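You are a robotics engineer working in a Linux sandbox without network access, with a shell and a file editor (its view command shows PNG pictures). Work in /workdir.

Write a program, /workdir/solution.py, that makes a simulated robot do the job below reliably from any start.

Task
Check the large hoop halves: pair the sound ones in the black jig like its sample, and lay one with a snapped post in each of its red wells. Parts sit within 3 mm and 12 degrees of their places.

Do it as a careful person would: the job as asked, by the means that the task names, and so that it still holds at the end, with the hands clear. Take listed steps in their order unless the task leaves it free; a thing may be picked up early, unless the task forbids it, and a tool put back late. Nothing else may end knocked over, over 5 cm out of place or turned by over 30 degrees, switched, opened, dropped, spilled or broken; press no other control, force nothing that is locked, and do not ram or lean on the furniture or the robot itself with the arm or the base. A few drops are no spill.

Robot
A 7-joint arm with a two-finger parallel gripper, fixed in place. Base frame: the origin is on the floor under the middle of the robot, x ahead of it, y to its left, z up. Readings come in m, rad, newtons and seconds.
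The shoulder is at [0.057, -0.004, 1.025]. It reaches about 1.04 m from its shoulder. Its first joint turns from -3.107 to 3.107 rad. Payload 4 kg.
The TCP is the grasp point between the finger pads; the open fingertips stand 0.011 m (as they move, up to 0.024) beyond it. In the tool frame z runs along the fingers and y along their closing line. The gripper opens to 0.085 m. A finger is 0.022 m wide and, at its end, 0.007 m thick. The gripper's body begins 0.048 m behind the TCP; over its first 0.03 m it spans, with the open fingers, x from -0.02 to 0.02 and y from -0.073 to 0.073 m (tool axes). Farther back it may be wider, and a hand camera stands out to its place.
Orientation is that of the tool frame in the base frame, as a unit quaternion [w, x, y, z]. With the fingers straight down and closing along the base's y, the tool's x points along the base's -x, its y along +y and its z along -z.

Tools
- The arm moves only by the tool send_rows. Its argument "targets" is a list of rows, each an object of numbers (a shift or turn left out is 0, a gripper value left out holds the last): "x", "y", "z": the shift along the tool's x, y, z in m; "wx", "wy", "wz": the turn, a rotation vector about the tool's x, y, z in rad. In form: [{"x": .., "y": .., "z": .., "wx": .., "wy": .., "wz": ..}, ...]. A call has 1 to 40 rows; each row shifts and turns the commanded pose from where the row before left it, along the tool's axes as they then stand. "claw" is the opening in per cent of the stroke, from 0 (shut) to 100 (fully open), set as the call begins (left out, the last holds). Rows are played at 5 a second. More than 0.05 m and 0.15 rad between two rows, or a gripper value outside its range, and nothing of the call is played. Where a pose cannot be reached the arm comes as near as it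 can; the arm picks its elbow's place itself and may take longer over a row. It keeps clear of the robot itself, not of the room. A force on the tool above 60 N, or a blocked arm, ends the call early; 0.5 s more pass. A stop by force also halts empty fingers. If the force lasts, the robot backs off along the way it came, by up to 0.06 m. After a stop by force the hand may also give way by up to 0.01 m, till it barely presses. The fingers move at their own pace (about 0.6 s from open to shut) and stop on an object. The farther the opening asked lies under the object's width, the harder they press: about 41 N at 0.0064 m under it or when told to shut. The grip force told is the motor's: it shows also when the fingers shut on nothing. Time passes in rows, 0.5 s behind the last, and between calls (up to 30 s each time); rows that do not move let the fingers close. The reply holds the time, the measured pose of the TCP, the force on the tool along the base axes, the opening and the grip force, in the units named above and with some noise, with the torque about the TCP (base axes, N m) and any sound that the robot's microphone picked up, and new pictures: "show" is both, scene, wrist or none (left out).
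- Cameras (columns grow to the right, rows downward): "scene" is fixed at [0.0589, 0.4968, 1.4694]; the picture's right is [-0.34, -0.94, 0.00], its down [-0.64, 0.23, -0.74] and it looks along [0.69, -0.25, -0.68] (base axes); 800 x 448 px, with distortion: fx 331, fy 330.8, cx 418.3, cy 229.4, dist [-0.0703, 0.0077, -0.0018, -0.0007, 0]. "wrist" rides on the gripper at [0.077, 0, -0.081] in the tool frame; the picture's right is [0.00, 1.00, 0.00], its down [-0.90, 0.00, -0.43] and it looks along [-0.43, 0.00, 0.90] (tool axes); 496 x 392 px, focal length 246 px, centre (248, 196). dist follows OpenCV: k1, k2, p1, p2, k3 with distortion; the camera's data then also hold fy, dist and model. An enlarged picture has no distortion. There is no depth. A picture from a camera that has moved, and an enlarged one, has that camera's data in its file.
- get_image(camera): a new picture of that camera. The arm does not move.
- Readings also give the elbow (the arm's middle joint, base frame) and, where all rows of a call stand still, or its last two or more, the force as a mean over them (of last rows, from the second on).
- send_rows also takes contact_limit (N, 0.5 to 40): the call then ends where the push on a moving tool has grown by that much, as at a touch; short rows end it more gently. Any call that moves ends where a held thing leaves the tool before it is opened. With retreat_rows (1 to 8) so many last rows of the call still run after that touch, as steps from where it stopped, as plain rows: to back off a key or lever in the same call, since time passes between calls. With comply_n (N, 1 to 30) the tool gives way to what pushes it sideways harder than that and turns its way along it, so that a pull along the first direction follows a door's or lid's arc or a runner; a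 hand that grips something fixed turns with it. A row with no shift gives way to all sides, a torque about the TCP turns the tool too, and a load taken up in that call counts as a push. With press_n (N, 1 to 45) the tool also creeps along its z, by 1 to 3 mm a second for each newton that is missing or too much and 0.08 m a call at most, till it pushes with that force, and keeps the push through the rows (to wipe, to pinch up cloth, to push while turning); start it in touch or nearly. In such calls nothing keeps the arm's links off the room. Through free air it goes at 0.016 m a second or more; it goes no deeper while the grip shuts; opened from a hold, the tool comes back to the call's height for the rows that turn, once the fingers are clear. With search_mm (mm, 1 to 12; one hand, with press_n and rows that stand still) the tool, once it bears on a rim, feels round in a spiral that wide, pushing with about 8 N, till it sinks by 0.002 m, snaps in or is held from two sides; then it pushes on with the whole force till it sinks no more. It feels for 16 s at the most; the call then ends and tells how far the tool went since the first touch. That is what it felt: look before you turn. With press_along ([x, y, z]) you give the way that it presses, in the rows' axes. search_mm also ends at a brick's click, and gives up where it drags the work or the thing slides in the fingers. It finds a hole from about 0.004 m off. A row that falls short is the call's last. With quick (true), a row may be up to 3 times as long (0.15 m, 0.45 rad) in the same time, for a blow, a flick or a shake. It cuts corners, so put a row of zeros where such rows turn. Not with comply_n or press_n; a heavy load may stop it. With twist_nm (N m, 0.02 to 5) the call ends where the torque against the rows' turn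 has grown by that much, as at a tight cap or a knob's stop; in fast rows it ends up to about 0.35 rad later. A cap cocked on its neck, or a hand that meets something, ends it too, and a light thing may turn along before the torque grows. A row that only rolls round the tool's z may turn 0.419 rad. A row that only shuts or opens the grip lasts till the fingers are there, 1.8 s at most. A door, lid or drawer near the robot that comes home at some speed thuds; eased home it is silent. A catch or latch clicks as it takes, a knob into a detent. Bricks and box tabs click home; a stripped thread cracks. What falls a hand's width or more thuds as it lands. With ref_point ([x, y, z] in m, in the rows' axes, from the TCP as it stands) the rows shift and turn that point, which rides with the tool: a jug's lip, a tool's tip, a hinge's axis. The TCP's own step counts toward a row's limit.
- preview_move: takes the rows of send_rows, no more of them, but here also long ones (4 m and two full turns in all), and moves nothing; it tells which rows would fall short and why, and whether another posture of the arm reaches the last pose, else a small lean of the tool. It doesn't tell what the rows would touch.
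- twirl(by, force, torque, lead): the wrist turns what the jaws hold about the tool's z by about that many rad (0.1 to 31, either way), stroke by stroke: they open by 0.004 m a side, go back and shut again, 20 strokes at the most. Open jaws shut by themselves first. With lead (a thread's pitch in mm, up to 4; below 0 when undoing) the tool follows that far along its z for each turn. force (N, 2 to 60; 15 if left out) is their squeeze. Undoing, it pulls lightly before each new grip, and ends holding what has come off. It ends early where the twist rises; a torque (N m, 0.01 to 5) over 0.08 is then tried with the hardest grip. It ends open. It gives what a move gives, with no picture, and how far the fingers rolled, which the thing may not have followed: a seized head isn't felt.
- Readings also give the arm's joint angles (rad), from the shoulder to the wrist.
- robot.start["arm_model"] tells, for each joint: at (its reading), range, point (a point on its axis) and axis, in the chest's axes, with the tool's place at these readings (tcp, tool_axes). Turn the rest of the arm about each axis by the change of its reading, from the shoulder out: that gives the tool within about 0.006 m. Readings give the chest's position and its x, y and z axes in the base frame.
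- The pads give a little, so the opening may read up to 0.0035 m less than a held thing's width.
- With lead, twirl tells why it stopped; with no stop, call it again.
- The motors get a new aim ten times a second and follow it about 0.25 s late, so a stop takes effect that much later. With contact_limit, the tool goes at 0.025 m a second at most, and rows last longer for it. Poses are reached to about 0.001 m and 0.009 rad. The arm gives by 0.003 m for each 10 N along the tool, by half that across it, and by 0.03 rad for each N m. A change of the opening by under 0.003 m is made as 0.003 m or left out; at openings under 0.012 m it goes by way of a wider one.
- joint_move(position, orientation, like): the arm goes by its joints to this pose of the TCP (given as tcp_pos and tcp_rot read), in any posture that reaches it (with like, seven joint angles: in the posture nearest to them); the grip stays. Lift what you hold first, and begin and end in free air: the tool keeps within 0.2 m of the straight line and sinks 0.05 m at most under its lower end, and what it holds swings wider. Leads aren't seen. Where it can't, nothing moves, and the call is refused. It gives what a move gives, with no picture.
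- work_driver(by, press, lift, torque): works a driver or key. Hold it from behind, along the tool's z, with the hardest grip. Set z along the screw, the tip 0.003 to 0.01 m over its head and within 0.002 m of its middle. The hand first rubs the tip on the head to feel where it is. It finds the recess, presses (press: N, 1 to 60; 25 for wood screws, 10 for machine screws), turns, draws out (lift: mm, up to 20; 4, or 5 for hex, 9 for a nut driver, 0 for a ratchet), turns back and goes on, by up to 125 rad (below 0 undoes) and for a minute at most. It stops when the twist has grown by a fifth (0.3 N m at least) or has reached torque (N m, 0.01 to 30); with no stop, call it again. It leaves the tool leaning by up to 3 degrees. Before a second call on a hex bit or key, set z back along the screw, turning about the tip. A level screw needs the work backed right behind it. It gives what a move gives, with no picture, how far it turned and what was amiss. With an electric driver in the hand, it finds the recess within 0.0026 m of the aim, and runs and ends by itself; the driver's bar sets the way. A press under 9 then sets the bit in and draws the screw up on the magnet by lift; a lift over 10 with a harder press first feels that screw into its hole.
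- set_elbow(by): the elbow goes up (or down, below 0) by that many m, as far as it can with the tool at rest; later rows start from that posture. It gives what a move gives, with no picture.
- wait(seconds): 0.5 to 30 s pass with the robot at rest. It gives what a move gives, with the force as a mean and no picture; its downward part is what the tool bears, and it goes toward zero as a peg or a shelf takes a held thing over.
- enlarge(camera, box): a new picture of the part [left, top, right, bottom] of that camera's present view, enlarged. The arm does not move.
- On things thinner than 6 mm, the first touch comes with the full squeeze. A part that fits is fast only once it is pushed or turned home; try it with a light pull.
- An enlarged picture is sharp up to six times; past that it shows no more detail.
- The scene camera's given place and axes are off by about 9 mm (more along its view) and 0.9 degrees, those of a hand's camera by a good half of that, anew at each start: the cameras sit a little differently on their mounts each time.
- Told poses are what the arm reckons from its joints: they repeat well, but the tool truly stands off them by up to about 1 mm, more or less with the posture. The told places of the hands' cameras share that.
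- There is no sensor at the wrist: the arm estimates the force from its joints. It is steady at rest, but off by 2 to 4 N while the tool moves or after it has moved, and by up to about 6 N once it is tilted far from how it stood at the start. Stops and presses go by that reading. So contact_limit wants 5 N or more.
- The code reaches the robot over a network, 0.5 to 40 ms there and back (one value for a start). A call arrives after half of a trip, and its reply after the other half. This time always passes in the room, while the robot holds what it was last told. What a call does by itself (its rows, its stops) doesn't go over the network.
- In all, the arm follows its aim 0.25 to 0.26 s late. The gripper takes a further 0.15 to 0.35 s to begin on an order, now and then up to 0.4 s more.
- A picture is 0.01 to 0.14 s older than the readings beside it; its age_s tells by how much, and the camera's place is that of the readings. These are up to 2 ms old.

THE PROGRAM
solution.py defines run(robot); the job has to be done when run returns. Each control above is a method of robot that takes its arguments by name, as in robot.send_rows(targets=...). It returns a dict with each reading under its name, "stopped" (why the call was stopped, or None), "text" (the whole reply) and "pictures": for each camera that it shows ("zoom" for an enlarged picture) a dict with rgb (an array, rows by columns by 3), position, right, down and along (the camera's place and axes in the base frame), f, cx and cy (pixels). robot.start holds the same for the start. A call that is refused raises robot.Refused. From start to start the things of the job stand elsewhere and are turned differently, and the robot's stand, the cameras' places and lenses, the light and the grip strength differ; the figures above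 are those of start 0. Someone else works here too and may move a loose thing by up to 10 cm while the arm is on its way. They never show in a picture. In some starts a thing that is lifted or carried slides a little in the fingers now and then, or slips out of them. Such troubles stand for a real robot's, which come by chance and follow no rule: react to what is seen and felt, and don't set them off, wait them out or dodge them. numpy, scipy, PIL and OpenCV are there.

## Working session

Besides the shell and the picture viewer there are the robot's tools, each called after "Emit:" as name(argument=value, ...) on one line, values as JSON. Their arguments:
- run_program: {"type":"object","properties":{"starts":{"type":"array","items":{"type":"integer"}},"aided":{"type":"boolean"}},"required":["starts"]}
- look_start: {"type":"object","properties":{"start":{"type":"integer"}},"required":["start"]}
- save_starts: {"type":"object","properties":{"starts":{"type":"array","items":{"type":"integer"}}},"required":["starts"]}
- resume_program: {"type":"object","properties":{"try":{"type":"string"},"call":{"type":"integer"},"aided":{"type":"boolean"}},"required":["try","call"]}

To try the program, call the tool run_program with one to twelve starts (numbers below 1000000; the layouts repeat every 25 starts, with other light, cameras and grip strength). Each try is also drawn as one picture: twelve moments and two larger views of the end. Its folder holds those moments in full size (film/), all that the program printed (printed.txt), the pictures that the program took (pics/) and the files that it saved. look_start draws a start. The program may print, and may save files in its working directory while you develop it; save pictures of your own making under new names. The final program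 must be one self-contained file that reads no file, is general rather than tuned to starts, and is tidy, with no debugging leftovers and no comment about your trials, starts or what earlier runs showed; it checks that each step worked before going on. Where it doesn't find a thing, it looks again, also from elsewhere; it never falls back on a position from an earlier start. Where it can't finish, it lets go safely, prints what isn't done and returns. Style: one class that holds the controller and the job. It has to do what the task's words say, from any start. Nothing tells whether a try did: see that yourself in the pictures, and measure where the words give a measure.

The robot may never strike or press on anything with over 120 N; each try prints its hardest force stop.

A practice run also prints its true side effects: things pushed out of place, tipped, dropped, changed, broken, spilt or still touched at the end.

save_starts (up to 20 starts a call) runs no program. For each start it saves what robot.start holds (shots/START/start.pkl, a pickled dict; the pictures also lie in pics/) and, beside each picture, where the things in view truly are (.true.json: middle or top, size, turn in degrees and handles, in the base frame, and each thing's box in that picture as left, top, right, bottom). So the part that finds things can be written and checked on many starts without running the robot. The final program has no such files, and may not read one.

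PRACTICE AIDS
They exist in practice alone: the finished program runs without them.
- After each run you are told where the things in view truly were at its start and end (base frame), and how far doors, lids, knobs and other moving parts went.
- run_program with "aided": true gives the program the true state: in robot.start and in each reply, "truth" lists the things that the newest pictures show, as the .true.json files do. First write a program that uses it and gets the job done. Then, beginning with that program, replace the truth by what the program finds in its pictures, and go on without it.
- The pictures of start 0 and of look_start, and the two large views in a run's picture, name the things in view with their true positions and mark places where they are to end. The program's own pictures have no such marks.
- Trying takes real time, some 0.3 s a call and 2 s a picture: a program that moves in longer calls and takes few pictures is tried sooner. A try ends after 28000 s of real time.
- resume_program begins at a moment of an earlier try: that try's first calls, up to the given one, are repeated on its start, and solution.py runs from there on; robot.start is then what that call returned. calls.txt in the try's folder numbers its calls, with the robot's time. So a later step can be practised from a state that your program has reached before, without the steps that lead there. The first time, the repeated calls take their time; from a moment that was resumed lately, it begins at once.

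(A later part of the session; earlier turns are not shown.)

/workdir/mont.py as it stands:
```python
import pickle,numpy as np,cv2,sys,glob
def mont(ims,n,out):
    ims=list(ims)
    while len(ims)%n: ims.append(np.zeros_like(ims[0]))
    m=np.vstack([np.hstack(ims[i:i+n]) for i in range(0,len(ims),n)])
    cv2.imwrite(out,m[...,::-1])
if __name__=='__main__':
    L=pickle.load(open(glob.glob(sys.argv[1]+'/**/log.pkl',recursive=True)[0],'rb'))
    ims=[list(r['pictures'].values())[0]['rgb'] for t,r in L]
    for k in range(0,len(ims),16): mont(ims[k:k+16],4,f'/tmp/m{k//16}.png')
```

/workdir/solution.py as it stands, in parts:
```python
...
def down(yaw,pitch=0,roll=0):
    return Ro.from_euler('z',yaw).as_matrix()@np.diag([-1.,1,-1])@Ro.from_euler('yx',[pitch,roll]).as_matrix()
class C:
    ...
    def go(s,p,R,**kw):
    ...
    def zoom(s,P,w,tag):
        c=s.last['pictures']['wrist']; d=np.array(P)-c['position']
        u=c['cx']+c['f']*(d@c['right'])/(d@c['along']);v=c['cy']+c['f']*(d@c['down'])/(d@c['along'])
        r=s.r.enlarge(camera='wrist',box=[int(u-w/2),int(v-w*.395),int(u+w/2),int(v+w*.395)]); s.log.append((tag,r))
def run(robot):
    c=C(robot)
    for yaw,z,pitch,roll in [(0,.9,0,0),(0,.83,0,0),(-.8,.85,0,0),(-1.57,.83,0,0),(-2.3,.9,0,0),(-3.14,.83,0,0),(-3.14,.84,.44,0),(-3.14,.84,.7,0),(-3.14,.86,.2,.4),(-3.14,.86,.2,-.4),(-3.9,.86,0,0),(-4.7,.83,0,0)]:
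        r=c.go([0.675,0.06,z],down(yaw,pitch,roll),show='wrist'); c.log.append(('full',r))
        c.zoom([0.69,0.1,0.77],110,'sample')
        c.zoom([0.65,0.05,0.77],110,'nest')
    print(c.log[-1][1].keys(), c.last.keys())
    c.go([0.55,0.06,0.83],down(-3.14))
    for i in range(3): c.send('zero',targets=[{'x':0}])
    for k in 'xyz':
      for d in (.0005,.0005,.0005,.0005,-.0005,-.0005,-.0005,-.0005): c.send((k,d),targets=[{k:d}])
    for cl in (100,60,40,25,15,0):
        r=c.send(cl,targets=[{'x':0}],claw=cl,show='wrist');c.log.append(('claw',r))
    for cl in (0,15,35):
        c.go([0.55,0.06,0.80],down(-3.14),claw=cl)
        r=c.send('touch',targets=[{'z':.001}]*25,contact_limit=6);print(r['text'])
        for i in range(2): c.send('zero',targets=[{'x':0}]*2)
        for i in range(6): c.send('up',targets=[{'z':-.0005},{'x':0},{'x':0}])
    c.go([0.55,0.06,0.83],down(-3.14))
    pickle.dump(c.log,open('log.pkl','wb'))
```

View /tmp/m.png

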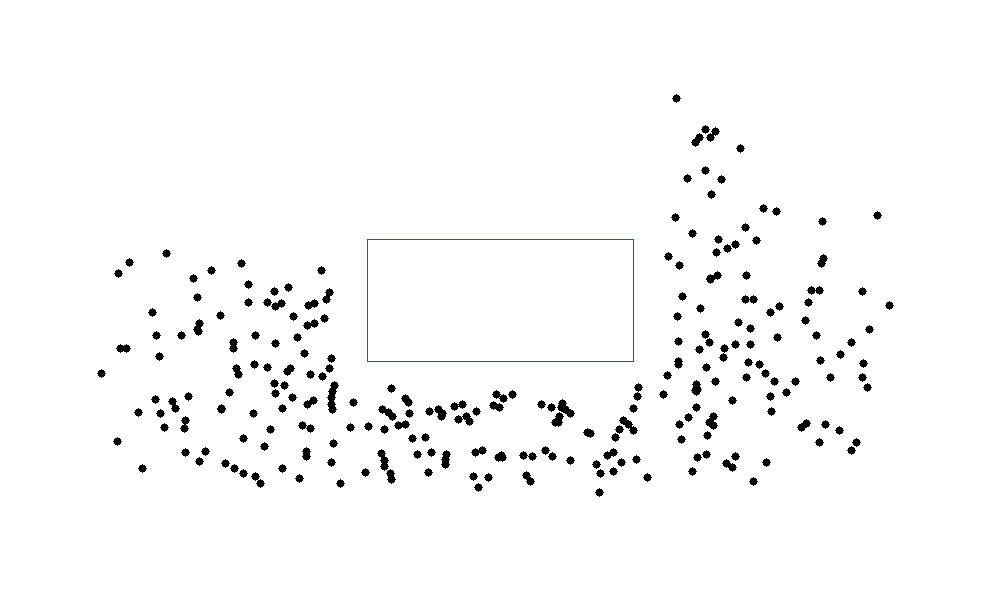

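```bash
cd /workdir; grep -v -e "^[a-z_ ]*:" runs/004_start1/printed.txt | cut -c1-190 | head -72; python3 - <<'E'
import pickle
from mont import mont
L=pickle.load(open('runs/004_start1/log.pkl','rb'))
for tag in ('sample','nest','claw','full'):
    mont([list(r['pictures'].values())[0]['rgb'] for t,r in L if t==tag],4 if tag!='claw' else 3,f'/tmp/{tag}.png')
E
```

```text
[0.675 0.06  0.9  ] 2.3 [0.6752, 0.0602, 0.8996] [0.001, -0.001, 1.0, 0.0] [-0.4, 0.8, 1.0] 0.0853 0.1 [0.374, 0.909, 0.665, 1.033, -0.522, 1.351, -2.939] None
[0.675 0.06  0.83 ] 3.4 [0.6745, 0.0591, 0.8296] [-0.002, 0.0, 1.0, 0.0] [-1.0, -0.5, 1.6] 0.0853 0.0 [0.374, 0.983, 0.639, 1.119, -0.559, 1.208, -2.904] None
[0.675 0.06  0.85 ] 5.5 [0.675, 0.0603, 0.8419] [0.0, 0.233, 0.973, -0.001] [-2.5, -0.4, 0.6] 0.0853 0.1 [0.593, 1.382, 1.696, 1.121, -1.452, 1.765, -3.061] None
[0.675 0.06  0.83 ] 6.3 [0.675, 0.0605, 0.8419] [0.0, 0.233, 0.973, -0.001] [-2.3, -0.6, 0.6] 0.0853 0.0 [0.593, 1.382, 1.695, 1.121, -1.45, 1.763, -3.061] None
[0.675 0.06  0.9  ] 7.0 [0.675, 0.0604, 0.8419] [0.0, 0.233, 0.973, -0.001] [-2.2, -0.5, 0.6] 0.0853 0.1 [0.593, 1.382, 1.695, 1.121, -1.45, 1.763, -3.061] None
[0.675 0.06  0.83 ] 7.7 [0.675, 0.0604, 0.8419] [0.0, 0.233, 0.973, -0.001] [-2.2, -0.6, 0.8] 0.0853 0.0 [0.593, 1.382, 1.695, 1.121, -1.45, 1.763, -3.061] None
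[0.675 0.06  0.84 ] 8.5 [0.6748, 0.0614, 0.8418] [0.0, 0.233, 0.973, -0.001] [-2.2, -0.1, 1.1] 0.0853 0.1 [0.595, 1.4, 1.728, 1.121, -1.48, 1.785, -3.061] None
[0.675 0.06  0.84 ] 9.2 [0.6747, 0.0613, 0.8416] [0.0, 0.233, 0.973, -0.001] [-2.0, -0.1, 1.1] 0.0853 0.0 [0.595, 1.4, 1.728, 1.121, -1.48, 1.785, -3.061] None
[0.675 0.06  0.86 ] 9.9 [0.6747, 0.0613, 0.8417] [0.0, 0.233, 0.973, -0.001] [-1.9, -0.3, 1.3] 0.0853 0.1 [0.595, 1.4, 1.728, 1.121, -1.48, 1.785, -3.061] None
[0.675 0.06  0.86 ] 10.7 [0.6747, 0.0613, 0.8417] [0.0, 0.233, 0.973, -0.001] [-2.0, -0.3, 1.3] 0.0853 0.2 [0.595, 1.4, 1.728, 1.121, -1.48, 1.785, -3.061] None
[0.675 0.06  0.86 ] 15.6 [0.6753, 0.0592, 0.8602] [-0.001, 0.928, -0.371, -0.001] [0.2, -0.9, 1.4] 0.0853 0.0 [0.585, 1.281, 1.555, 1.1, -1.307, 1.691, -0.234] None
[0.675 0.06  0.83 ] 17.6 [0.6746, 0.0598, 0.8301] [-0.001, 0.71, -0.705, 0.0] [-0.7, -1.4, 3.8] 0.0853 0.0 [0.6, 1.347, 1.59, 1.14, -1.377, 1.679, -1.011] None
dict_keys(['stopped', 'text', '4.51 times; it has an f, cx and cy of its own', 'truth', 'pictures']) dict_keys(['stopped', 'text', 't', 'tcp_pos', 'tcp_rot', 'wrist_force', 'ft_torque', 'gri
[0.55 0.06 0.83] 20.7 [0.5501, 0.06, 0.8301] [0.0, 1.0, 0.004, 0.001] [-1.0, -1.3, -0.1] 0.0853 0.1 [0.84, 1.227, 1.557, 1.674, -1.232, 1.524, 0.831] None
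zero 21.4 [0.5502, 0.0598, 0.8302] [0.0, 1.0, 0.003, 0.0] [-0.9, -1.5, 0.1] 0.0853 0.0 [0.838, 1.227, 1.557, 1.672, -1.23, 1.524, 0.829] None
zero 22.1 [0.5502, 0.0598, 0.8302] [0.0, 1.0, 0.003, 0.0] [-0.9, -1.4, -0.1] 0.0853 0.1 [0.838, 1.227, 1.557, 1.674, -1.23, 1.524, 0.829] None
zero 22.8 [0.5502, 0.0598, 0.8302] [0.0, 1.0, 0.003, 0.0] [-1.1, -1.2, 0.1] 0.0853 0.0 [0.838, 1.227, 1.557, 1.674, -1.23, 1.524, 0.829] None
('x', 0.0005) 23.5 [0.5502, 0.0598, 0.8302] [0.0, 1.0, 0.003, 0.0] [-0.8, -1.3, -0.2] 0.0853 0.1 [0.838, 1.227, 1.557, 1.674, -1.23, 1.524, 0.829] None
('x', 0.0005) 24.2 [0.5511, 0.0601, 0.8303] [0.0, 1.0, 0.003, 0.0] [-0.7, -1.8, 0.4] 0.0853 0.1 [0.838, 1.229, 1.557, 1.669, -1.23, 1.524, 0.827] None
('x', 0.0005) 24.9 [0.551, 0.0601, 0.8302] [0.0, 1.0, 0.003, 0.0] [-0.8, -1.7, 0.4] 0.0853 0.0 [0.838, 1.229, 1.557, 1.669, -1.23, 1.524, 0.827] None
('x', 0.0005) 25.6 [0.5523, 0.0595, 0.8301] [0.0, 1.0, 0.003, 0.0] [-0.9, -1.6, 0.4] 0.0853 0.0 [0.834, 1.229, 1.555, 1.665, -1.23, 1.525, 0.826] None
('x', -0.0005) 26.3 [0.5513, 0.059, 0.83] [0.0, 1.0, 0.003, 0.0] [0.0, -0.2, 0.3] 0.0853 0.0 [0.834, 1.227, 1.555, 1.669, -1.23, 1.524, 0.829] None
('x', -0.0005) 27.0 [0.5508, 0.0601, 0.8301] [0.0, 1.0, 0.003, 0.0] [-0.1, 0.3, 0.6] 0.0853 0.1 [0.838, 1.227, 1.555, 1.67, -1.23, 1.524, 0.827] None
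('x', -0.0005) 27.7 [0.55, 0.0596, 0.8299] [0.0, 1.0, 0.003, 0.0] [-0.2, -0.1, 0.8] 0.0853 0.0 [0.838, 1.227, 1.555, 1.672, -1.23, 1.522, 0.829] None
('x', -0.0005) 28.4 [0.5499, 0.0598, 0.8301] [0.0, 1.0, 0.003, 0.0] [0.1, 0.0, 1.1] 0.0853 0.1 [0.838, 1.225, 1.555, 1.674, -1.23, 1.522, 0.829] None
('y', 0.0005) 29.1 [0.5499, 0.0597, 0.8301] [0.0, 1.0, 0.003, 0.0] [0.0, -0.1, 0.9] 0.0853 0.2 [0.838, 1.227, 1.555, 1.674, -1.23, 1.522, 0.829] None
('y', 0.0005) 29.8 [0.5504, 0.0589, 0.8302] [0.0, 1.0, 0.003, 0.0] [0.4, 0.3, 0.5] 0.0853 0.1 [0.836, 1.225, 1.555, 1.672, -1.229, 1.522, 0.831] None
('y', 0.0005) 30.5 [0.5504, 0.059, 0.8303] [0.0, 1.0, 0.003, 0.0] [0.4, 0.4, 0.7] 0.0853 0.0 [0.836, 1.225, 1.555, 1.672, -1.229, 1.522, 0.831] None
('y', 0.0005) 31.2 [0.5496, 0.0575, 0.8302] [0.0, 1.0, 0.003, 0.0] [0.0, 0.6, 1.1] 0.0853 0.0 [0.834, 1.225, 1.555, 1.676, -1.229, 1.52, 0.834] None
('y', -0.0005) 31.9 [0.5496, 0.0576, 0.8302] [0.0, 1.0, 0.003, 0.0] [0.0, 0.7, 1.3] 0.0853 0.1 [0.834, 1.225, 1.555, 1.676, -1.229, 1.52, 0.834] None
('y', -0.0005) 32.7 [0.5493, 0.0586, 0.8301] [0.0, 1.0, 0.003, 0.0] [-0.5, -0.3, 1.3] 0.0853 0.0 [0.838, 1.225, 1.555, 1.676, -1.229, 1.52, 0.833] None
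('y', -0.0005) 33.4 [0.5505, 0.0591, 0.8303] [0.0, 1.0, 0.003, 0.0] [-0.3, -1.0, 1.1] 0.0853 0.0 [0.836, 1.225, 1.553, 1.672, -1.229, 1.52, 0.831] None
('y', -0.0005) 34.1 [0.55, 0.06, 0.8303] [0.0, 1.0, 0.003, 0.0] [0.1, -1.2, 1.9] 0.0853 0.1 [0.838, 1.225, 1.553, 1.674, -1.229, 1.52, 0.829] None
('z', 0.0005) 34.8 [0.5501, 0.06, 0.8304] [0.0, 1.0, 0.003, 0.0] [0.0, -1.4, 2.1] 0.0853 0.1 [0.838, 1.225, 1.553, 1.674, -1.229, 1.52, 0.829] None
('z', 0.0005) 35.5 [0.55, 0.0599, 0.8289] [0.0, 1.0, 0.003, 0.0] [-0.3, -1.0, 1.9] 0.0853 0.2 [0.838, 1.225, 1.552, 1.674, -1.23, 1.518, 0.829] None
('z', 0.0005) 36.2 [0.55, 0.0599, 0.829] [0.0, 1.0, 0.003, 0.0] [-0.2, -1.0, 1.9] 0.0853 0.1 [0.838, 1.225, 1.552, 1.674, -1.23, 1.518, 0.829] None
('z', 0.0005) 36.9 [0.5501, 0.0598, 0.8281] [0.0, 1.0, 0.003, 0.0] [-0.3, -1.1, 2.0] 0.0853 0.0 [0.838, 1.227, 1.55, 1.676, -1.23, 1.517, 0.829] None
('z', -0.0005) 37.6 [0.5501, 0.0597, 0.829] [0.0, 1.0, 0.003, 0.0] [-0.5, -0.7, 1.1] 0.0853 0.0 [0.838, 1.225, 1.552, 1.674, -1.229, 1.518, 0.829] None
('z', -0.0005) 38.3 [0.5501, 0.0598, 0.8291] [0.0, 1.0, 0.003, 0.0] [-0.5, -0.7, 1.1] 0.0853 0.0 [0.838, 1.225, 1.552, 1.674, -1.229, 1.518, 0.829] None
('z', -0.0005) 39.0 [0.5501, 0.0599, 0.8303] [0.0, 1.0, 0.003, 0.0] [-1.0, -0.8, 0.7] 0.0853 0.0 [0.838, 1.223, 1.553, 1.674, -1.227, 1.518, 0.827] None
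('z', -0.0005) 39.7 [0.5501, 0.06, 0.8303] [0.0, 1.0, 0.003, 0.0] [-1.0, -0.5, 1.0] 0.0853 0.1 [0.838, 1.223, 1.552, 1.674, -1.227, 1.518, 0.827] None
100 40.4 [0.5501, 0.06, 0.8302] [0.0, 1.0, 0.003, 0.0] [-0.9, -0.7, 0.8] 0.0853 0.1 [0.838, 1.223, 1.552, 1.674, -1.227, 1.518, 0.827] None
60 41.5 [0.5501, 0.06, 0.8302] [0.0, 1.0, 0.003, 0.0] [-1.1, -0.6, 0.8] 0.0512 0.2 [0.838, 1.223, 1.552, 1.674, -1.227, 1.518, 0.827] None
40 42.6 [0.5501, 0.06, 0.8302] [0.0, 1.0, 0.003, 0.0] [-1.0, -0.7, 0.7] 0.0341 0.0 [0.838, 1.223, 1.552, 1.674, -1.227, 1.518, 0.827] None
25 43.7 [0.5501, 0.06, 0.8302] [0.0, 1.0, 0.003, 0.0] [-0.9, -0.7, 0.9] 0.0213 0.1 [0.838, 1.223, 1.552, 1.674, -1.227, 1.518, 0.827] None
15 44.9 [0.5501, 0.06, 0.8302] [0.0, 1.0, 0.003, 0.0] [-0.9, -0.7, 0.7] 0.0133 0.0 [0.838, 1.223, 1.552, 1.674, -1.227, 1.518, 0.827] None
0 46.0 [0.5501, 0.06, 0.8302] [0.0, 1.0, 0.003, 0.0] [-1.0, -0.6, 0.8] 0.0 28.9 [0.838, 1.223, 1.552, 1.674, -1.227, 1.518, 0.827] None
[0.55 0.06 0.8 ] 46.9 [0.5501, 0.0598, 0.7995] [0.0, 1.0, 0.003, 0.0] [-0.8, -1.2, 2.8] 0.0 28.6 [0.834, 1.276, 1.522, 1.695, -1.283, 1.489, 0.848] None
touch 51.5 [0.5499, 0.0592, 0.7839] [0.0, 1.0, 0.003, 0.0] [0.2, -0.3, 2.8] 0.0 29.0 [0.829, 1.293, 1.494, 1.705, -1.304, 1.461, 0.855] stopped in row 21: the force on the tool changed by as
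joints allow a turn about the tool's z of: [3.84, -4.014]
stopped in row 21: the force on the tool changed by as much as was asked; the commanded pose now lies on the row's line, as far along as the tool got
zero 52.4 [0.5501, 0.0592, 0.7839] [0.0, 1.0, 0.003, 0.0] [0.5, -0.2, 2.5] 0.0 28.4 [0.829, 1.293, 1.494, 1.705, -1.306, 1.461, 0.855] None
zero 53.3 [0.5501, 0.0592, 0.7839] [0.0, 1.0, 0.003, 0.0] [0.5, -0.2, 2.5] 0.0 28.7 [0.829, 1.293, 1.494, 1.705, -1.306, 1.461, 0.855] None
up 54.4 [0.5501, 0.0592, 0.7839] [0.0, 1.0, 0.003, 0.0] [0.5, -0.2, 2.5] 0.0 28.5 [0.829, 1.293, 1.494, 1.705, -1.306, 1.461, 0.855] None
up 55.5 [0.5501, 0.0593, 0.7849] [0.0, 1.0, 0.003, 0.0] [-0.1, 0.1, 2.6] 0.0 29.4 [0.829, 1.292, 1.494, 1.705, -1.302, 1.461, 0.855] None
up 56.6 [0.5501, 0.0593, 0.7848] [0.0, 1.0, 0.003, 0.0] [0.2, 0.1, 2.3] 0.0 29.0 [0.829, 1.292, 1.494, 1.705, -1.302, 1.461, 0.855] None
up 57.7 [0.5501, 0.0592, 0.7859] [0.0, 1.0, 0.003, 0.0] [0.1, -0.3, 2.2] 0.0 29.1 [0.831, 1.29, 1.496, 1.705, -1.3, 1.463, 0.855] None
up 58.8 [0.5501, 0.0592, 0.7858] [0.0, 1.0, 0.003, 0.0] [0.2, -0.3, 2.0] 0.0 28.6 [0.831, 1.29, 1.496, 1.705, -1.3, 1.463, 0.855] None
up 59.9 [0.5499, 0.0595, 0.7868] [0.0, 1.0, 0.003, 0.0] [-0.1, -0.7, 1.3] 0.0 28.8 [0.831, 1.288, 1.496, 1.703, -1.299, 1.463, 0.853] None
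[0.55 0.06 0.8 ] 61.3 [0.5495, 0.0602, 0.7998] [0.0, 1.0, -0.002, 0.0] [0.0, -1.5, 0.7] 0.0127 0.1 [0.834, 1.264, 1.51, 1.696, -1.274, 1.475, 0.836] None
touch 65.6 [0.5501, 0.06, 0.784] [0.0, 1.0, -0.002, 0.0] [-0.5, -0.6, 3.1] 0.0127 0.0 [0.829, 1.283, 1.482, 1.703, -1.295, 1.449, 0.841] stopped in row 19: the force on the tool changed by a
joints allow a turn about the tool's z of: [3.84, -4.014]
stopped in row 19: the force on the tool changed by as much as was asked; the commanded pose now lies on the row's line, as far along as the tool got
zero 66.5 [0.5503, 0.0601, 0.784] [0.0, 1.0, -0.002, 0.0] [-0.3, -0.6, 2.9] 0.0127 0.1 [0.829, 1.283, 1.482, 1.703, -1.295, 1.449, 0.841] None
zero 67.4 [0.5503, 0.0601, 0.784] [0.0, 1.0, -0.002, 0.0] [-0.3, -0.6, 3.1] 0.0127 0.0 [0.829, 1.283, 1.482, 1.703, -1.295, 1.449, 0.841] None
up 68.5 [0.5503, 0.0601, 0.784] [0.0, 1.0, -0.002, 0.0] [-0.2, -0.5, 2.8] 0.0127 0.1 [0.829, 1.283, 1.482, 1.703, -1.295, 1.449, 0.841] None
up 69.7 [0.5504, 0.0599, 0.7854] [0.0, 1.0, -0.002, 0.0] [0.0, -0.7, 2.3] 0.0127 0.0 [0.829, 1.281, 1.484, 1.703, -1.293, 1.449, 0.841] None
up 70.8 [0.5504, 0.0599, 0.7853] [0.0, 1.0, -0.002, 0.0] [0.0, -0.5, 2.1] 0.0127 0.1 [0.829, 1.281, 1.484, 1.703, -1.293, 1.449, 0.841] None
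up 71.9 [0.5502, 0.0601, 0.7862] [0.0, 1.0, -0.002, 0.0] [-0.7, -1.4, 1.2] 0.0127 0.1 [0.829, 1.279, 1.484, 1.703, -1.292, 1.45, 0.84] None
up 73.0 [0.5502, 0.0601, 0.7862] [0.0, 1.0, -0.002, 0.0] [-0.7, -1.3, 1.3] 0.0127 0.1 [0.829, 1.279, 1.484, 1.703, -1.292, 1.45, 0.841] None
up 74.1 [0.5502, 0.0599, 0.7873] [0.0, 1.0, -0.002, 0.0] [-0.4, -1.9, 1.6] 0.0127 0.1 [0.829, 1.278, 1.485, 1.703, -1.29, 1.45, 0.84] None
[0.55 0.06 0.8 ] 75.0 [0.5501, 0.0598, 0.7996] [0.0, 1.0, -0.002, 0.001] [-0.3, 0.2, -0.1] 0.0299 0.1 [0.833, 1.255, 1.496, 1.696, -1.265, 1.461, 0.833] None
```

View /tmp/sample.png

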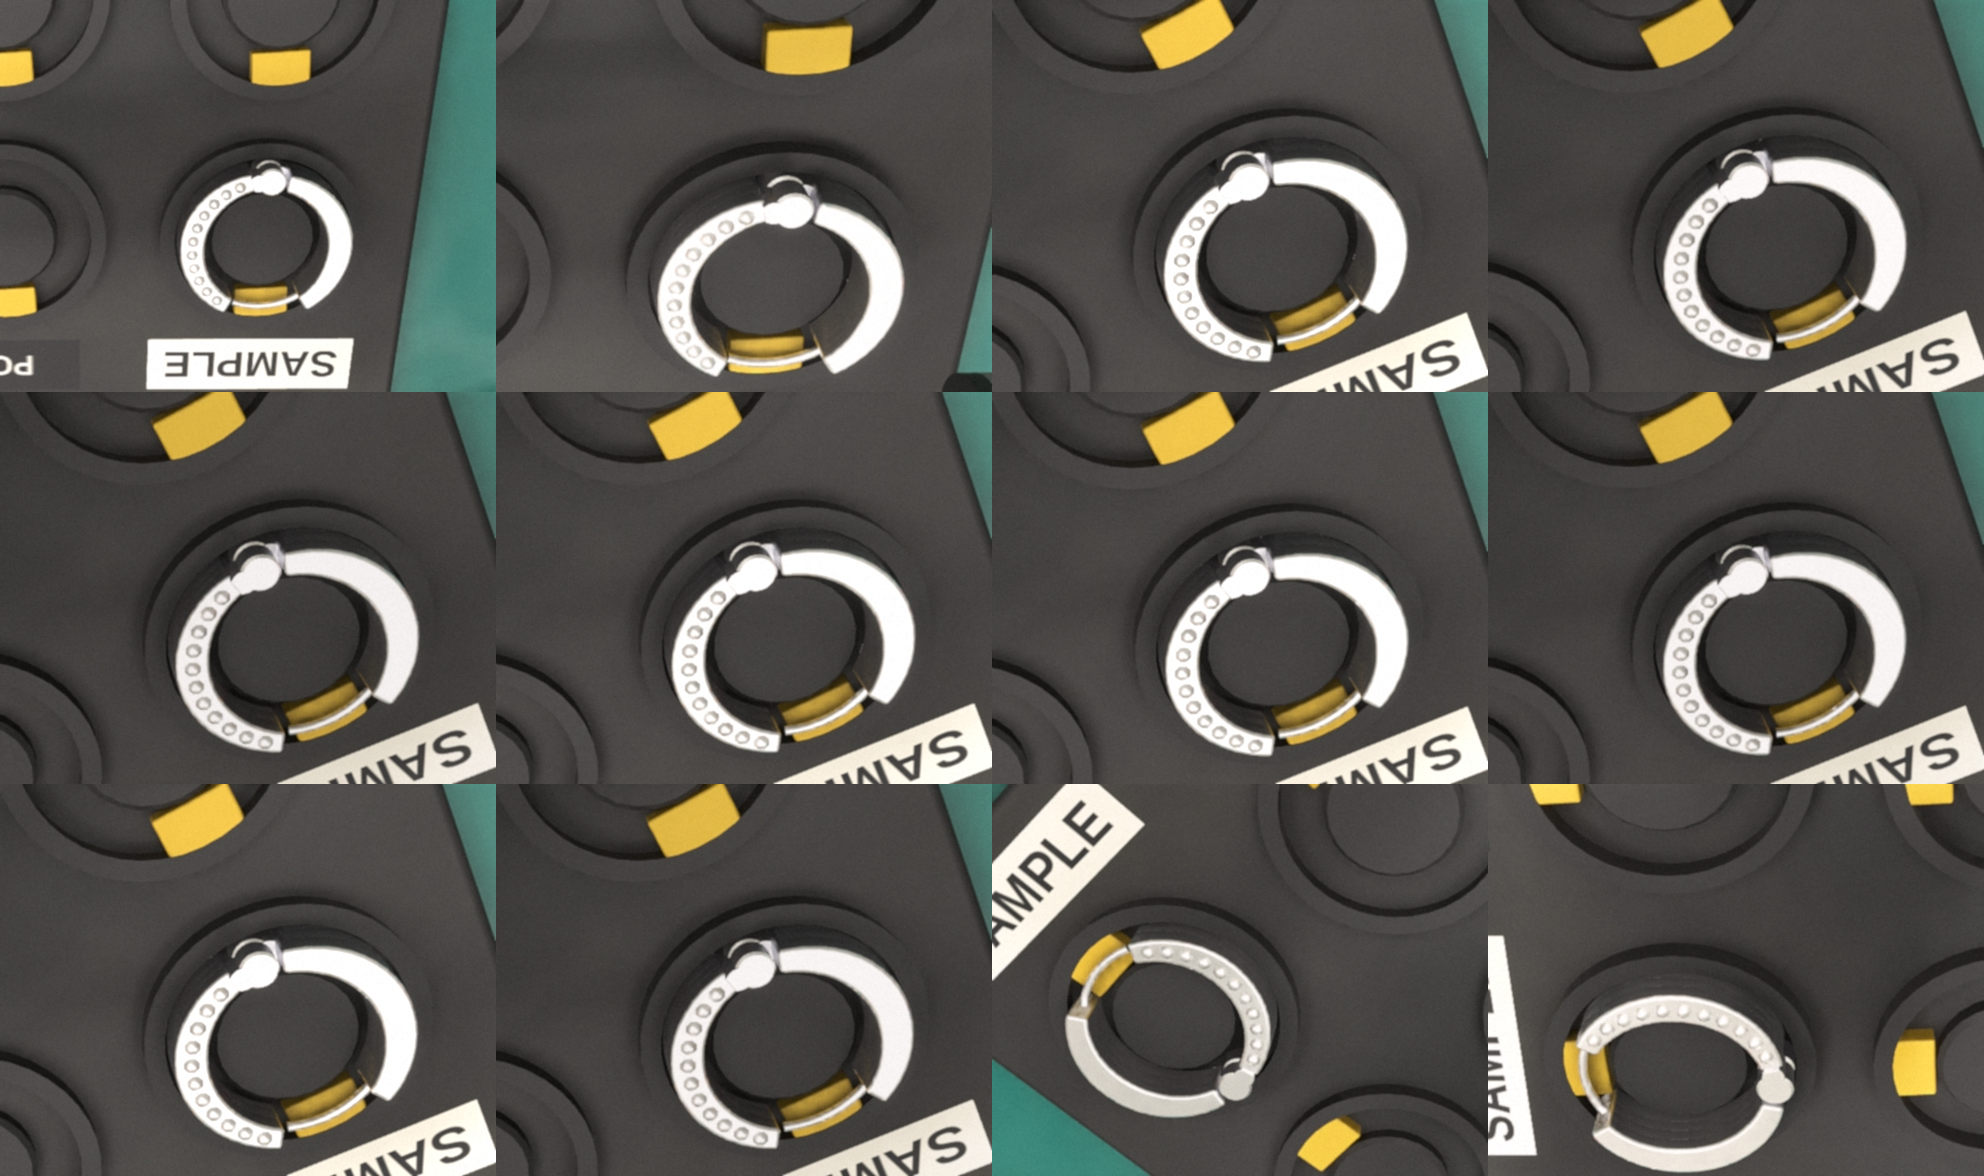

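View /tmp/claw.png

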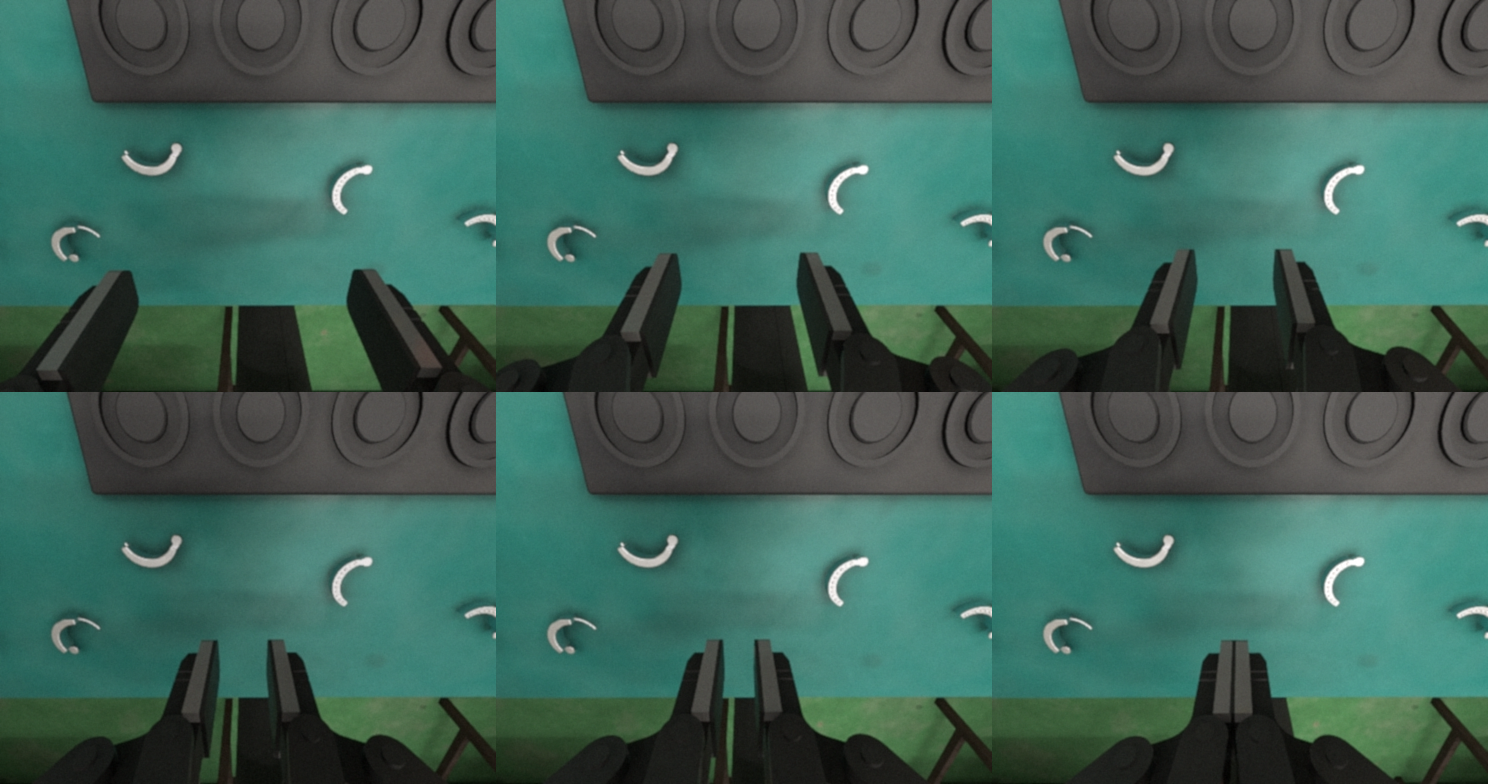

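```bash
cd /workdir; python3 - <<'E'
s=open('solution.py').read()
s=s[:s.index('def run(robot)')]
open('explore_base.py','w').write(s)
s+='''
def run(robot):
    c=C(robot)
    c.go([0.55,0.0,0.95],down(1.5))
    c.last=robot.joint_move(position=[.55,0,.95],orientation=[0,1,0,0],like=[0,.7,0,1.3,0,1.1,0]);print(c.last['text'])
    for x,y,yaw,z,pitch,roll in [(.675,.06,3.14,.9,0,0),(.675,.06,1.57,.83,0,0),(.675,.06,.5,.83,0,0),(.675,.06,2.3,.86,0,0),(.675,.06,3.14,.83,0,0),(.655,.1,3.14,.82,.44,0),(.615,.05,3.14,.82,.44,0),(.62,.06,3.14,.84,.8,0),(.675,.06,3.14,.86,.2,.4),(.675,.06,3.14,.86,.2,-.4),(.675,.06,3.9,.86,0,0),(.675,.06,4.7,.83,0,0),(.675,.06,5.6,.83,0,0)]:
        r=c.go([x,y,z],down(yaw,pitch,roll),show='wrist',claw=60); c.log.append(('full',r))
        c.zoom([0.695,0.1,0.77],100,'sample')
        c.zoom([0.65,0.05,0.77],100,'nest')
    for x,y,yaw,z,pitch,roll in [(.64,0,3.14,.88,.44,0),(.64,0,3.14,1.1,.44,0),(.64,-.1,3.14,.83,.44,0)]:
        r=c.go([x,y,z],down(yaw,pitch,roll),show='wrist',claw=100); c.log.append(('top',r))
    c.zoom([0.67,-0.1,0.77],250,'well')
    for P in ([0.543,-0.087,.764],[0.568,-0.196,.764],[0.532,0.167,.764]):
        for dx,yaw,z,pitch in [(0,1,.81,0),(0,2.5,.81,0),(-.034,3.14,.81,.44),(0,4,.81,0),(0,5.4,.81,0),(0,3.14,.81,-.3)]:
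            r=c.go([P[0]+dx,P[1],z],down(yaw,pitch),show='wrist',claw=70); c.log.append(('pfull',r))
            c.zoom(P,100,'part')
    pickle.dump(c.log,open('log.pkl','wb'))
'''
open('solution.py','w').write(s)
E
```

```text
(no output)
```

Emit:
run_program(starts=[1], aided=true)

```text
start 1: the program ran to its end; ended at 97 s after 81 calls; force stops 0; side effects: none; picture: runs/005_start1/film.png
truly, at the start (base frame, m): black pairing jig middle [0.675, 0.0, 0.767], turned -90.0 degrees; post half middle [0.529, 0.236, 0.764], turned 154.0 degrees; beaded catch half middle [0.568, 0.001, 0.764], turned 90.0 degrees; post half middle [0.59, 0.216, 0.764], turned 105.0 degrees; broken hoop half middle [0.587, 0.109, 0.764], turned -11.0 degrees; beaded catch half middle [0.663, 0.348, 0.764], turned -135.0 degrees; post half middle [0.722, 0.334, 0.764], turned 172.0 degrees; beaded catch half middle [0.633, 0.267, 0.764], turned -167.0 degrees; post half middle [0.532, 0.167, 0.764], turned -130.0 degrees; beaded catch half middle [0.602, -0.265, 0.764], turned -97.0 degrees; post half middle [0.545, -0.339, 0.764], turned -142.0 degrees; beaded catch half middle [0.543, -0.087, 0.764], turned -14.0 degrees; post half middle [0.641, -0.205, 0.764], turned 156.0 degrees; beaded catch half middle [0.781, -0.211, 0.764], turned -91.0 degrees; broken hoop half middle [0.568, -0.196, 0.764], turned 169.0 degrees; post half middle [0.621, -0.34, 0.764], turned 128.0 degrees
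truly, at the end (base frame, m): black pairing jig middle [0.675, 0.0, 0.767], turned -90.0 degrees; post half middle [0.529, 0.236, 0.764], turned 154.0 degrees; beaded catch half middle [0.568, 0.001, 0.764], turned 90.0 degrees; post half middle [0.59, 0.216, 0.764], turned 105.0 degrees; broken hoop half middle [0.587, 0.109, 0.764], turned -11.0 degrees; beaded catch half middle [0.663, 0.348, 0.764], turned -135.0 degrees; post half middle [0.722, 0.334, 0.764], turned 172.0 degrees; beaded catch half middle [0.633, 0.267, 0.764], turned -167.0 degrees; post half middle [0.532, 0.167, 0.764], turned -130.0 degrees; beaded catch half middle [0.602, -0.265, 0.764], turned -97.0 degrees; post half middle [0.545, -0.339, 0.764], turned -142.0 degrees; beaded catch half middle [0.543, -0.087, 0.764], turned -14.0 degrees; post half middle [0.641, -0.205, 0.764], turned 156.0 degrees; beaded catch half middle [0.781, -0.211, 0.764], turned -91.0 degrees; broken hoop half middle [0.568, -0.196, 0.764], turned 169.0 degrees; post half middle [0.621, -0.34, 0.764], turned 128.0 degrees
543 -0.087  0.81 ] 53.9 [0.5432, -0.0868, 0.81] [-0.001, 0.908, 0.419, -0.002] [-2.4, 0.2, 0.0] 0.0601 0.1 [-0.595, 0.834, -0.698, 1.646, 0.648, 0.909, 0.51] None
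[ 0.543 -0.087  0.81 ] 56.6 [0.5436, -0.0868, 0.8096] [0.002, 0.427, 0.904, 0.001] [-0.5, -0.7, 1.0] 0.0601 0.0 [-0.737, 0.969, -1.002, 1.648, 0.92, 1.059, 1.703] None
[ 0.543 -0.087  0.81 ] 60.7 [0.5432, -0.0869, 0.8099] [0.0, 0.989, -0.003, -0.149] [-1.1, -1.5, 1.4] 0.0601 0.1 [-0.386, 0.946, -0.463, 1.299, 0.398, 1.295, -0.14] None
[ 0.568 -0.196  0.81 ] 64.6 [0.5678, -0.1963, 0.8104] [-0.002, -0.479, 0.878, 0.003] [-0.6, 1.3, 1.2] 0.0601 0.1 [-0.335, 0.801, 0.065, 1.449, -0.059, 0.901, -1.728] None
[ 0.568 -0.196  0.81 ] 67.6 [0.5676, -0.1962, 0.8101] [0.004, 0.949, -0.315, 0.001] [-0.7, -0.8, 1.5] 0.0601 0.1 [-0.546, 0.827, -0.316, 1.452, 0.304, 0.908, -0.503] None
[ 0.534 -0.196  0.81 ] 69.5 [0.5343, -0.1965, 0.8105] [0.0, 0.976, 0.001, 0.219] [-0.6, -0.4, -0.1] 0.0601 0.1 [-0.857, 0.686, -0.476, 2.011, 0.586, 0.134, -0.03] None
[ 0.568 -0.196  0.81 ] 71.6 [0.568, -0.1953, 0.8094] [-0.002, 0.91, 0.416, 0.001] [-2.2, -0.5, 1.2] 0.0601 0.1 [-0.78, 0.956, -0.784, 1.436, 0.721, 1.052, 0.702] None
[ 0.568 -0.196  0.81 ] 74.5 [0.5687, -0.1973, 0.8104] [0.0, 0.427, 0.904, 0.001] [-1.7, 0.7, 1.3] 0.0601 0.1 [-0.885, 1.086, -1.073, 1.431, 0.981, 1.208, 1.95] None
[ 0.568 -0.196  0.81 ] 78.7 [0.5673, -0.1952, 0.8106] [0.001, 0.989, -0.003, -0.15] [-1.3, -0.9, 1.6] 0.0601 0.1 [-0.538, 1.063, -0.538, 1.051, 0.522, 1.45, 0.019] None
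[0.532 0.167 0.81 ] 82.6 [0.5311, 0.1668, 0.8095] [0.0, -0.482, 0.876, -0.002] [-0.4, -0.3, -0.3] 0.0601 0.0 [0.328, 0.719, -0.017, 1.637, 0.023, 0.785, -2.494] None
[0.532 0.167 0.81 ] 85.5 [0.5326, 0.167, 0.8093] [0.001, 0.948, -0.317, 0.0] [-0.1, -0.6, 0.8] 0.0601 0.1 [0.087, 0.771, -0.41, 1.618, 0.387, 0.834, -1.304] None
[0.498 0.167 0.81 ] 87.7 [0.4972, 0.1671, 0.81] [-0.004, 0.976, -0.002, 0.218] [1.6, -1.5, 0.8] 0.0601 0.1 [0.731, 0.578, 0.323, 2.185, 1.227, 0.024, -1.717] None
[0.532 0.167 0.81 ] 90.3 [0.532, 0.1669, 0.8103] [0.001, 0.909, 0.416, 0.001] [-0.6, -1.2, 1.1] 0.0601 0.1 [-0.185, 0.955, -0.946, 1.609, 0.871, 1.049, -0.168] None
[0.532 0.167 0.81 ] 93.2 [0.5322, 0.1673, 0.8104] [-0.001, 0.426, 0.905, -0.002] [-0.3, 1.2, -0.1] 0.0603 0.0 [-0.264, 1.101, -1.197, 1.597, 1.077, 1.232, 1.107] None
[0.532 0.167 0.81 ] 97.3 [0.5327, 0.1673, 0.8107] [0.0, 0.989, -0.003, -0.15] [-1.6, -0.8, -0.2] 0.0601 0.0 [-0.068, 1.045, -0.766, 1.257, 0.518, 1.344, -0.691] None
```

```bash
cd /workdir; head -32 runs/005_start1/printed.txt | cut -c1-190; python3 - <<'E'
import pickle
from mont import mont
L=pickle.load(open('runs/005_start1/log.pkl','rb'))
for tag in ('sample','nest','part','top'):
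    mont([list(r['pictures'].values())[0]['rgb'] for t,r in L if t==tag or (t=='well' and tag=='top')],{'part':6,'top':2}.get(tag,4),f'/tmp/{tag}.png')
E
```

```text
[0.55 0.   0.95] 2.9 [0.5502, -0.0005, 0.9498] [-0.001, -0.681, 0.732, 0.0] [-0.4, -3.1, 1.2] 0.0853 0.1 [0.234, 0.522, 0.374, 1.506, -0.199, 1.152, -1.47] None
t: 7.6
tcp_pos: [0.5503, -0.0005, 0.9496]
tcp_rot: [0.0, 1.0, 0.001, 0.0]
wrist_force: [-1.8, 1.8, -0.4]
ft_torque: [-0.36, -0.31, 0.02]
gripper_width: 0.0853
finger_force: 0.1
joint angles: [-0.112, 0.518, -0.171, 1.494, 0.094, 1.136, -0.077]
elbow: [0.2661, -0.029, 1.3911]
chest position: [-0.0, -0.0002, 1.0247]
chest axes: [[1.0, 0.0, 0.0], [0.0, 1.0, 0.0], [0.0, 0.0, 1.0]]
[0.675 0.06  0.9  ] 9.1 [0.6754, 0.0606, 0.8997] [0.001, 1.0, 0.001, 0.0] [-1.2, -0.2, 2.0] 0.0512 0.1 [0.037, 0.862, -0.14, 1.007, 0.112, 1.279, -0.159] None
[0.675 0.06  0.83 ] 12.2 [0.6744, 0.0603, 0.8313] [0.002, -0.706, 0.708, 0.001] [-0.4, -0.7, 2.5] 0.0512 0.0 [0.187, 0.922, 0.204, 1.114, -0.185, 1.121, -1.557] None
[0.675 0.06  0.83 ] 14.6 [0.6752, 0.0601, 0.8291] [0.0, -0.245, 0.969, 0.001] [-1.4, -0.2, 1.7] 0.0512 0.2 [0.3, 0.951, 0.459, 1.115, -0.405, 1.161, -2.498] None
[0.675 0.06  0.86 ] 18.1 [0.6754, 0.0602, 0.8607] [0.003, 0.913, -0.408, 0.002] [-1.7, -0.6, 0.4] 0.0512 0.1 [0.126, 0.89, 0.063, 1.07, -0.047, 1.183, -0.909] None
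[0.675 0.06  0.83 ] 20.0 [0.6747, 0.0596, 0.8304] [-0.003, 1.0, -0.001, 0.001] [-1.3, -0.2, 1.8] 0.0512 0.0 [0.021, 0.932, -0.157, 1.103, 0.136, 1.115, -0.178] None
[0.655 0.1   0.82 ] 21.6 [0.6547, 0.1006, 0.819] [0.001, 0.976, 0.001, 0.217] [0.7, -1.1, 0.5] 0.0512 0.1 [0.145, 0.719, -0.103, 1.74, 0.564, 0.297, -0.714] None
[0.615 0.05  0.82 ] 22.7 [0.615, 0.05, 0.8203] [0.002, 0.976, -0.002, 0.217] [0.6, 0.4, 1.3] 0.0512 0.0 [0.061, 0.646, -0.082, 1.908, 0.586, 0.185, -0.675] None
[0.62 0.06 0.84] 24.2 [0.62, 0.0589, 0.8406] [-0.002, 0.92, -0.001, 0.391] [-0.3, 0.2, 0.8] 0.0512 0.0 [0.524, 0.698, 0.494, 2.222, 0.248, -0.532, -0.532] None
[0.675 0.06  0.86 ] 26.7 [0.6756, 0.061, 0.8591] [-0.198, 0.975, -0.022, 0.097] [-1.4, 0.9, -0.8] 0.0512 0.1 [-0.518, 0.962, -0.831, 1.37, 0.351, 0.812, -0.234] None
[0.675 0.06  0.86 ] 28.6 [0.6744, 0.0598, 0.8599] [0.198, 0.975, 0.017, 0.097] [-0.1, -0.7, 0.3] 0.0512 0.0 [0.145, 0.873, -0.325, 1.272, 0.789, 1.11, -0.712] None
[0.675 0.06  0.86 ] 30.7 [0.6754, 0.0598, 0.8597] [-0.001, 0.928, 0.373, 0.0] [-1.5, -0.5, -0.3] 0.0512 0.0 [-0.185, 0.997, -0.691, 1.049, 0.592, 1.278, 0.335] None
[0.675 0.06  0.83 ] 32.7 [0.6743, 0.06, 0.8301] [0.0, 0.711, 0.703, -0.001] [-1.5, -1.7, 1.6] 0.0512 0.1 [-0.236, 1.073, -0.831, 1.084, 0.749, 1.269, 1.04] None
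[0.675 0.06  0.83 ] 34.8 [0.675, 0.0601, 0.8305] [0.0, 0.336, 0.942, 0.001] [-2.0, -1.4, 0.3] 0.0512 0.0 [-0.279, 1.127, -0.986, 1.08, 0.888, 1.33, 1.874] None
[0.64 0.   0.88] 39.1 [0.6404, 0.0002, 0.8802] [0.0, 0.976, 0.001, 0.217] [0.5, -0.3, 1.0] 0.0853 0.0 [-0.23, 0.595, -0.339, 1.775, 0.513, 0.4, -0.443] None
[0.64 0.   1.1 ] 40.9 [0.6392, 0.0004, 1.1] [0.002, 0.976, -0.002, 0.22] [-0.5, -0.3, 1.5] 0.0853 0.1 [-0.377, 0.382, -0.572, 1.368, 0.307, 1.016, -0.227] None
[ 0.64 -0.1   0.83] 43.0 [0.6399, -0.0987, 0.8288] [0.001, 0.976, -0.002, 0.218] [0.0, -1.5, 2.4] 0.0853 0.1 [-0.438, 0.705, -0.333, 1.784, 0.468, 0.272, -0.204] None
[ 0.543 -0.087  0.81 ] 46.9 [0.5426, -0.0889, 0.8108] [0.001, -0.48, 0.877, 0.002] [0.1, -0.7, 2.7] 0.0601 0.0 [-0.01, 0.712, 0.279, 1.674, -0.262, 0.794, -1.731] None
[ 0.543 -0.087  0.81 ] 49.8 [0.5436, -0.0868, 0.8096] [0.003, 0.949, -0.314, 0.0] [0.2, 0.3, 1.4] 0.0601 0.1 [-0.258, 0.714, -0.131, 1.663, 0.131, 0.775, -0.574] None
[ 0.509 -0.087  0.81 ] 51.7 [0.5085, -0.0863, 0.8096] [-0.001, 0.975, -0.004, 0.221] [0.7, 0.4, 2.0] 0.0601 0.0 [-0.382, 0.555, -0.148, 2.241, 0.45, -0.089, -0.192] None
[ 0.543 -0.087  0.81 ] 53.9 [0.5432, -0.0868, 0.81] [-0.001, 0.908, 0.419, -0.002] [-2.4, 0.2, 0.0] 0.0601 0.1 [-0.595, 0.834, -0.698, 1.646, 0.648, 0.909, 0.51] None
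```

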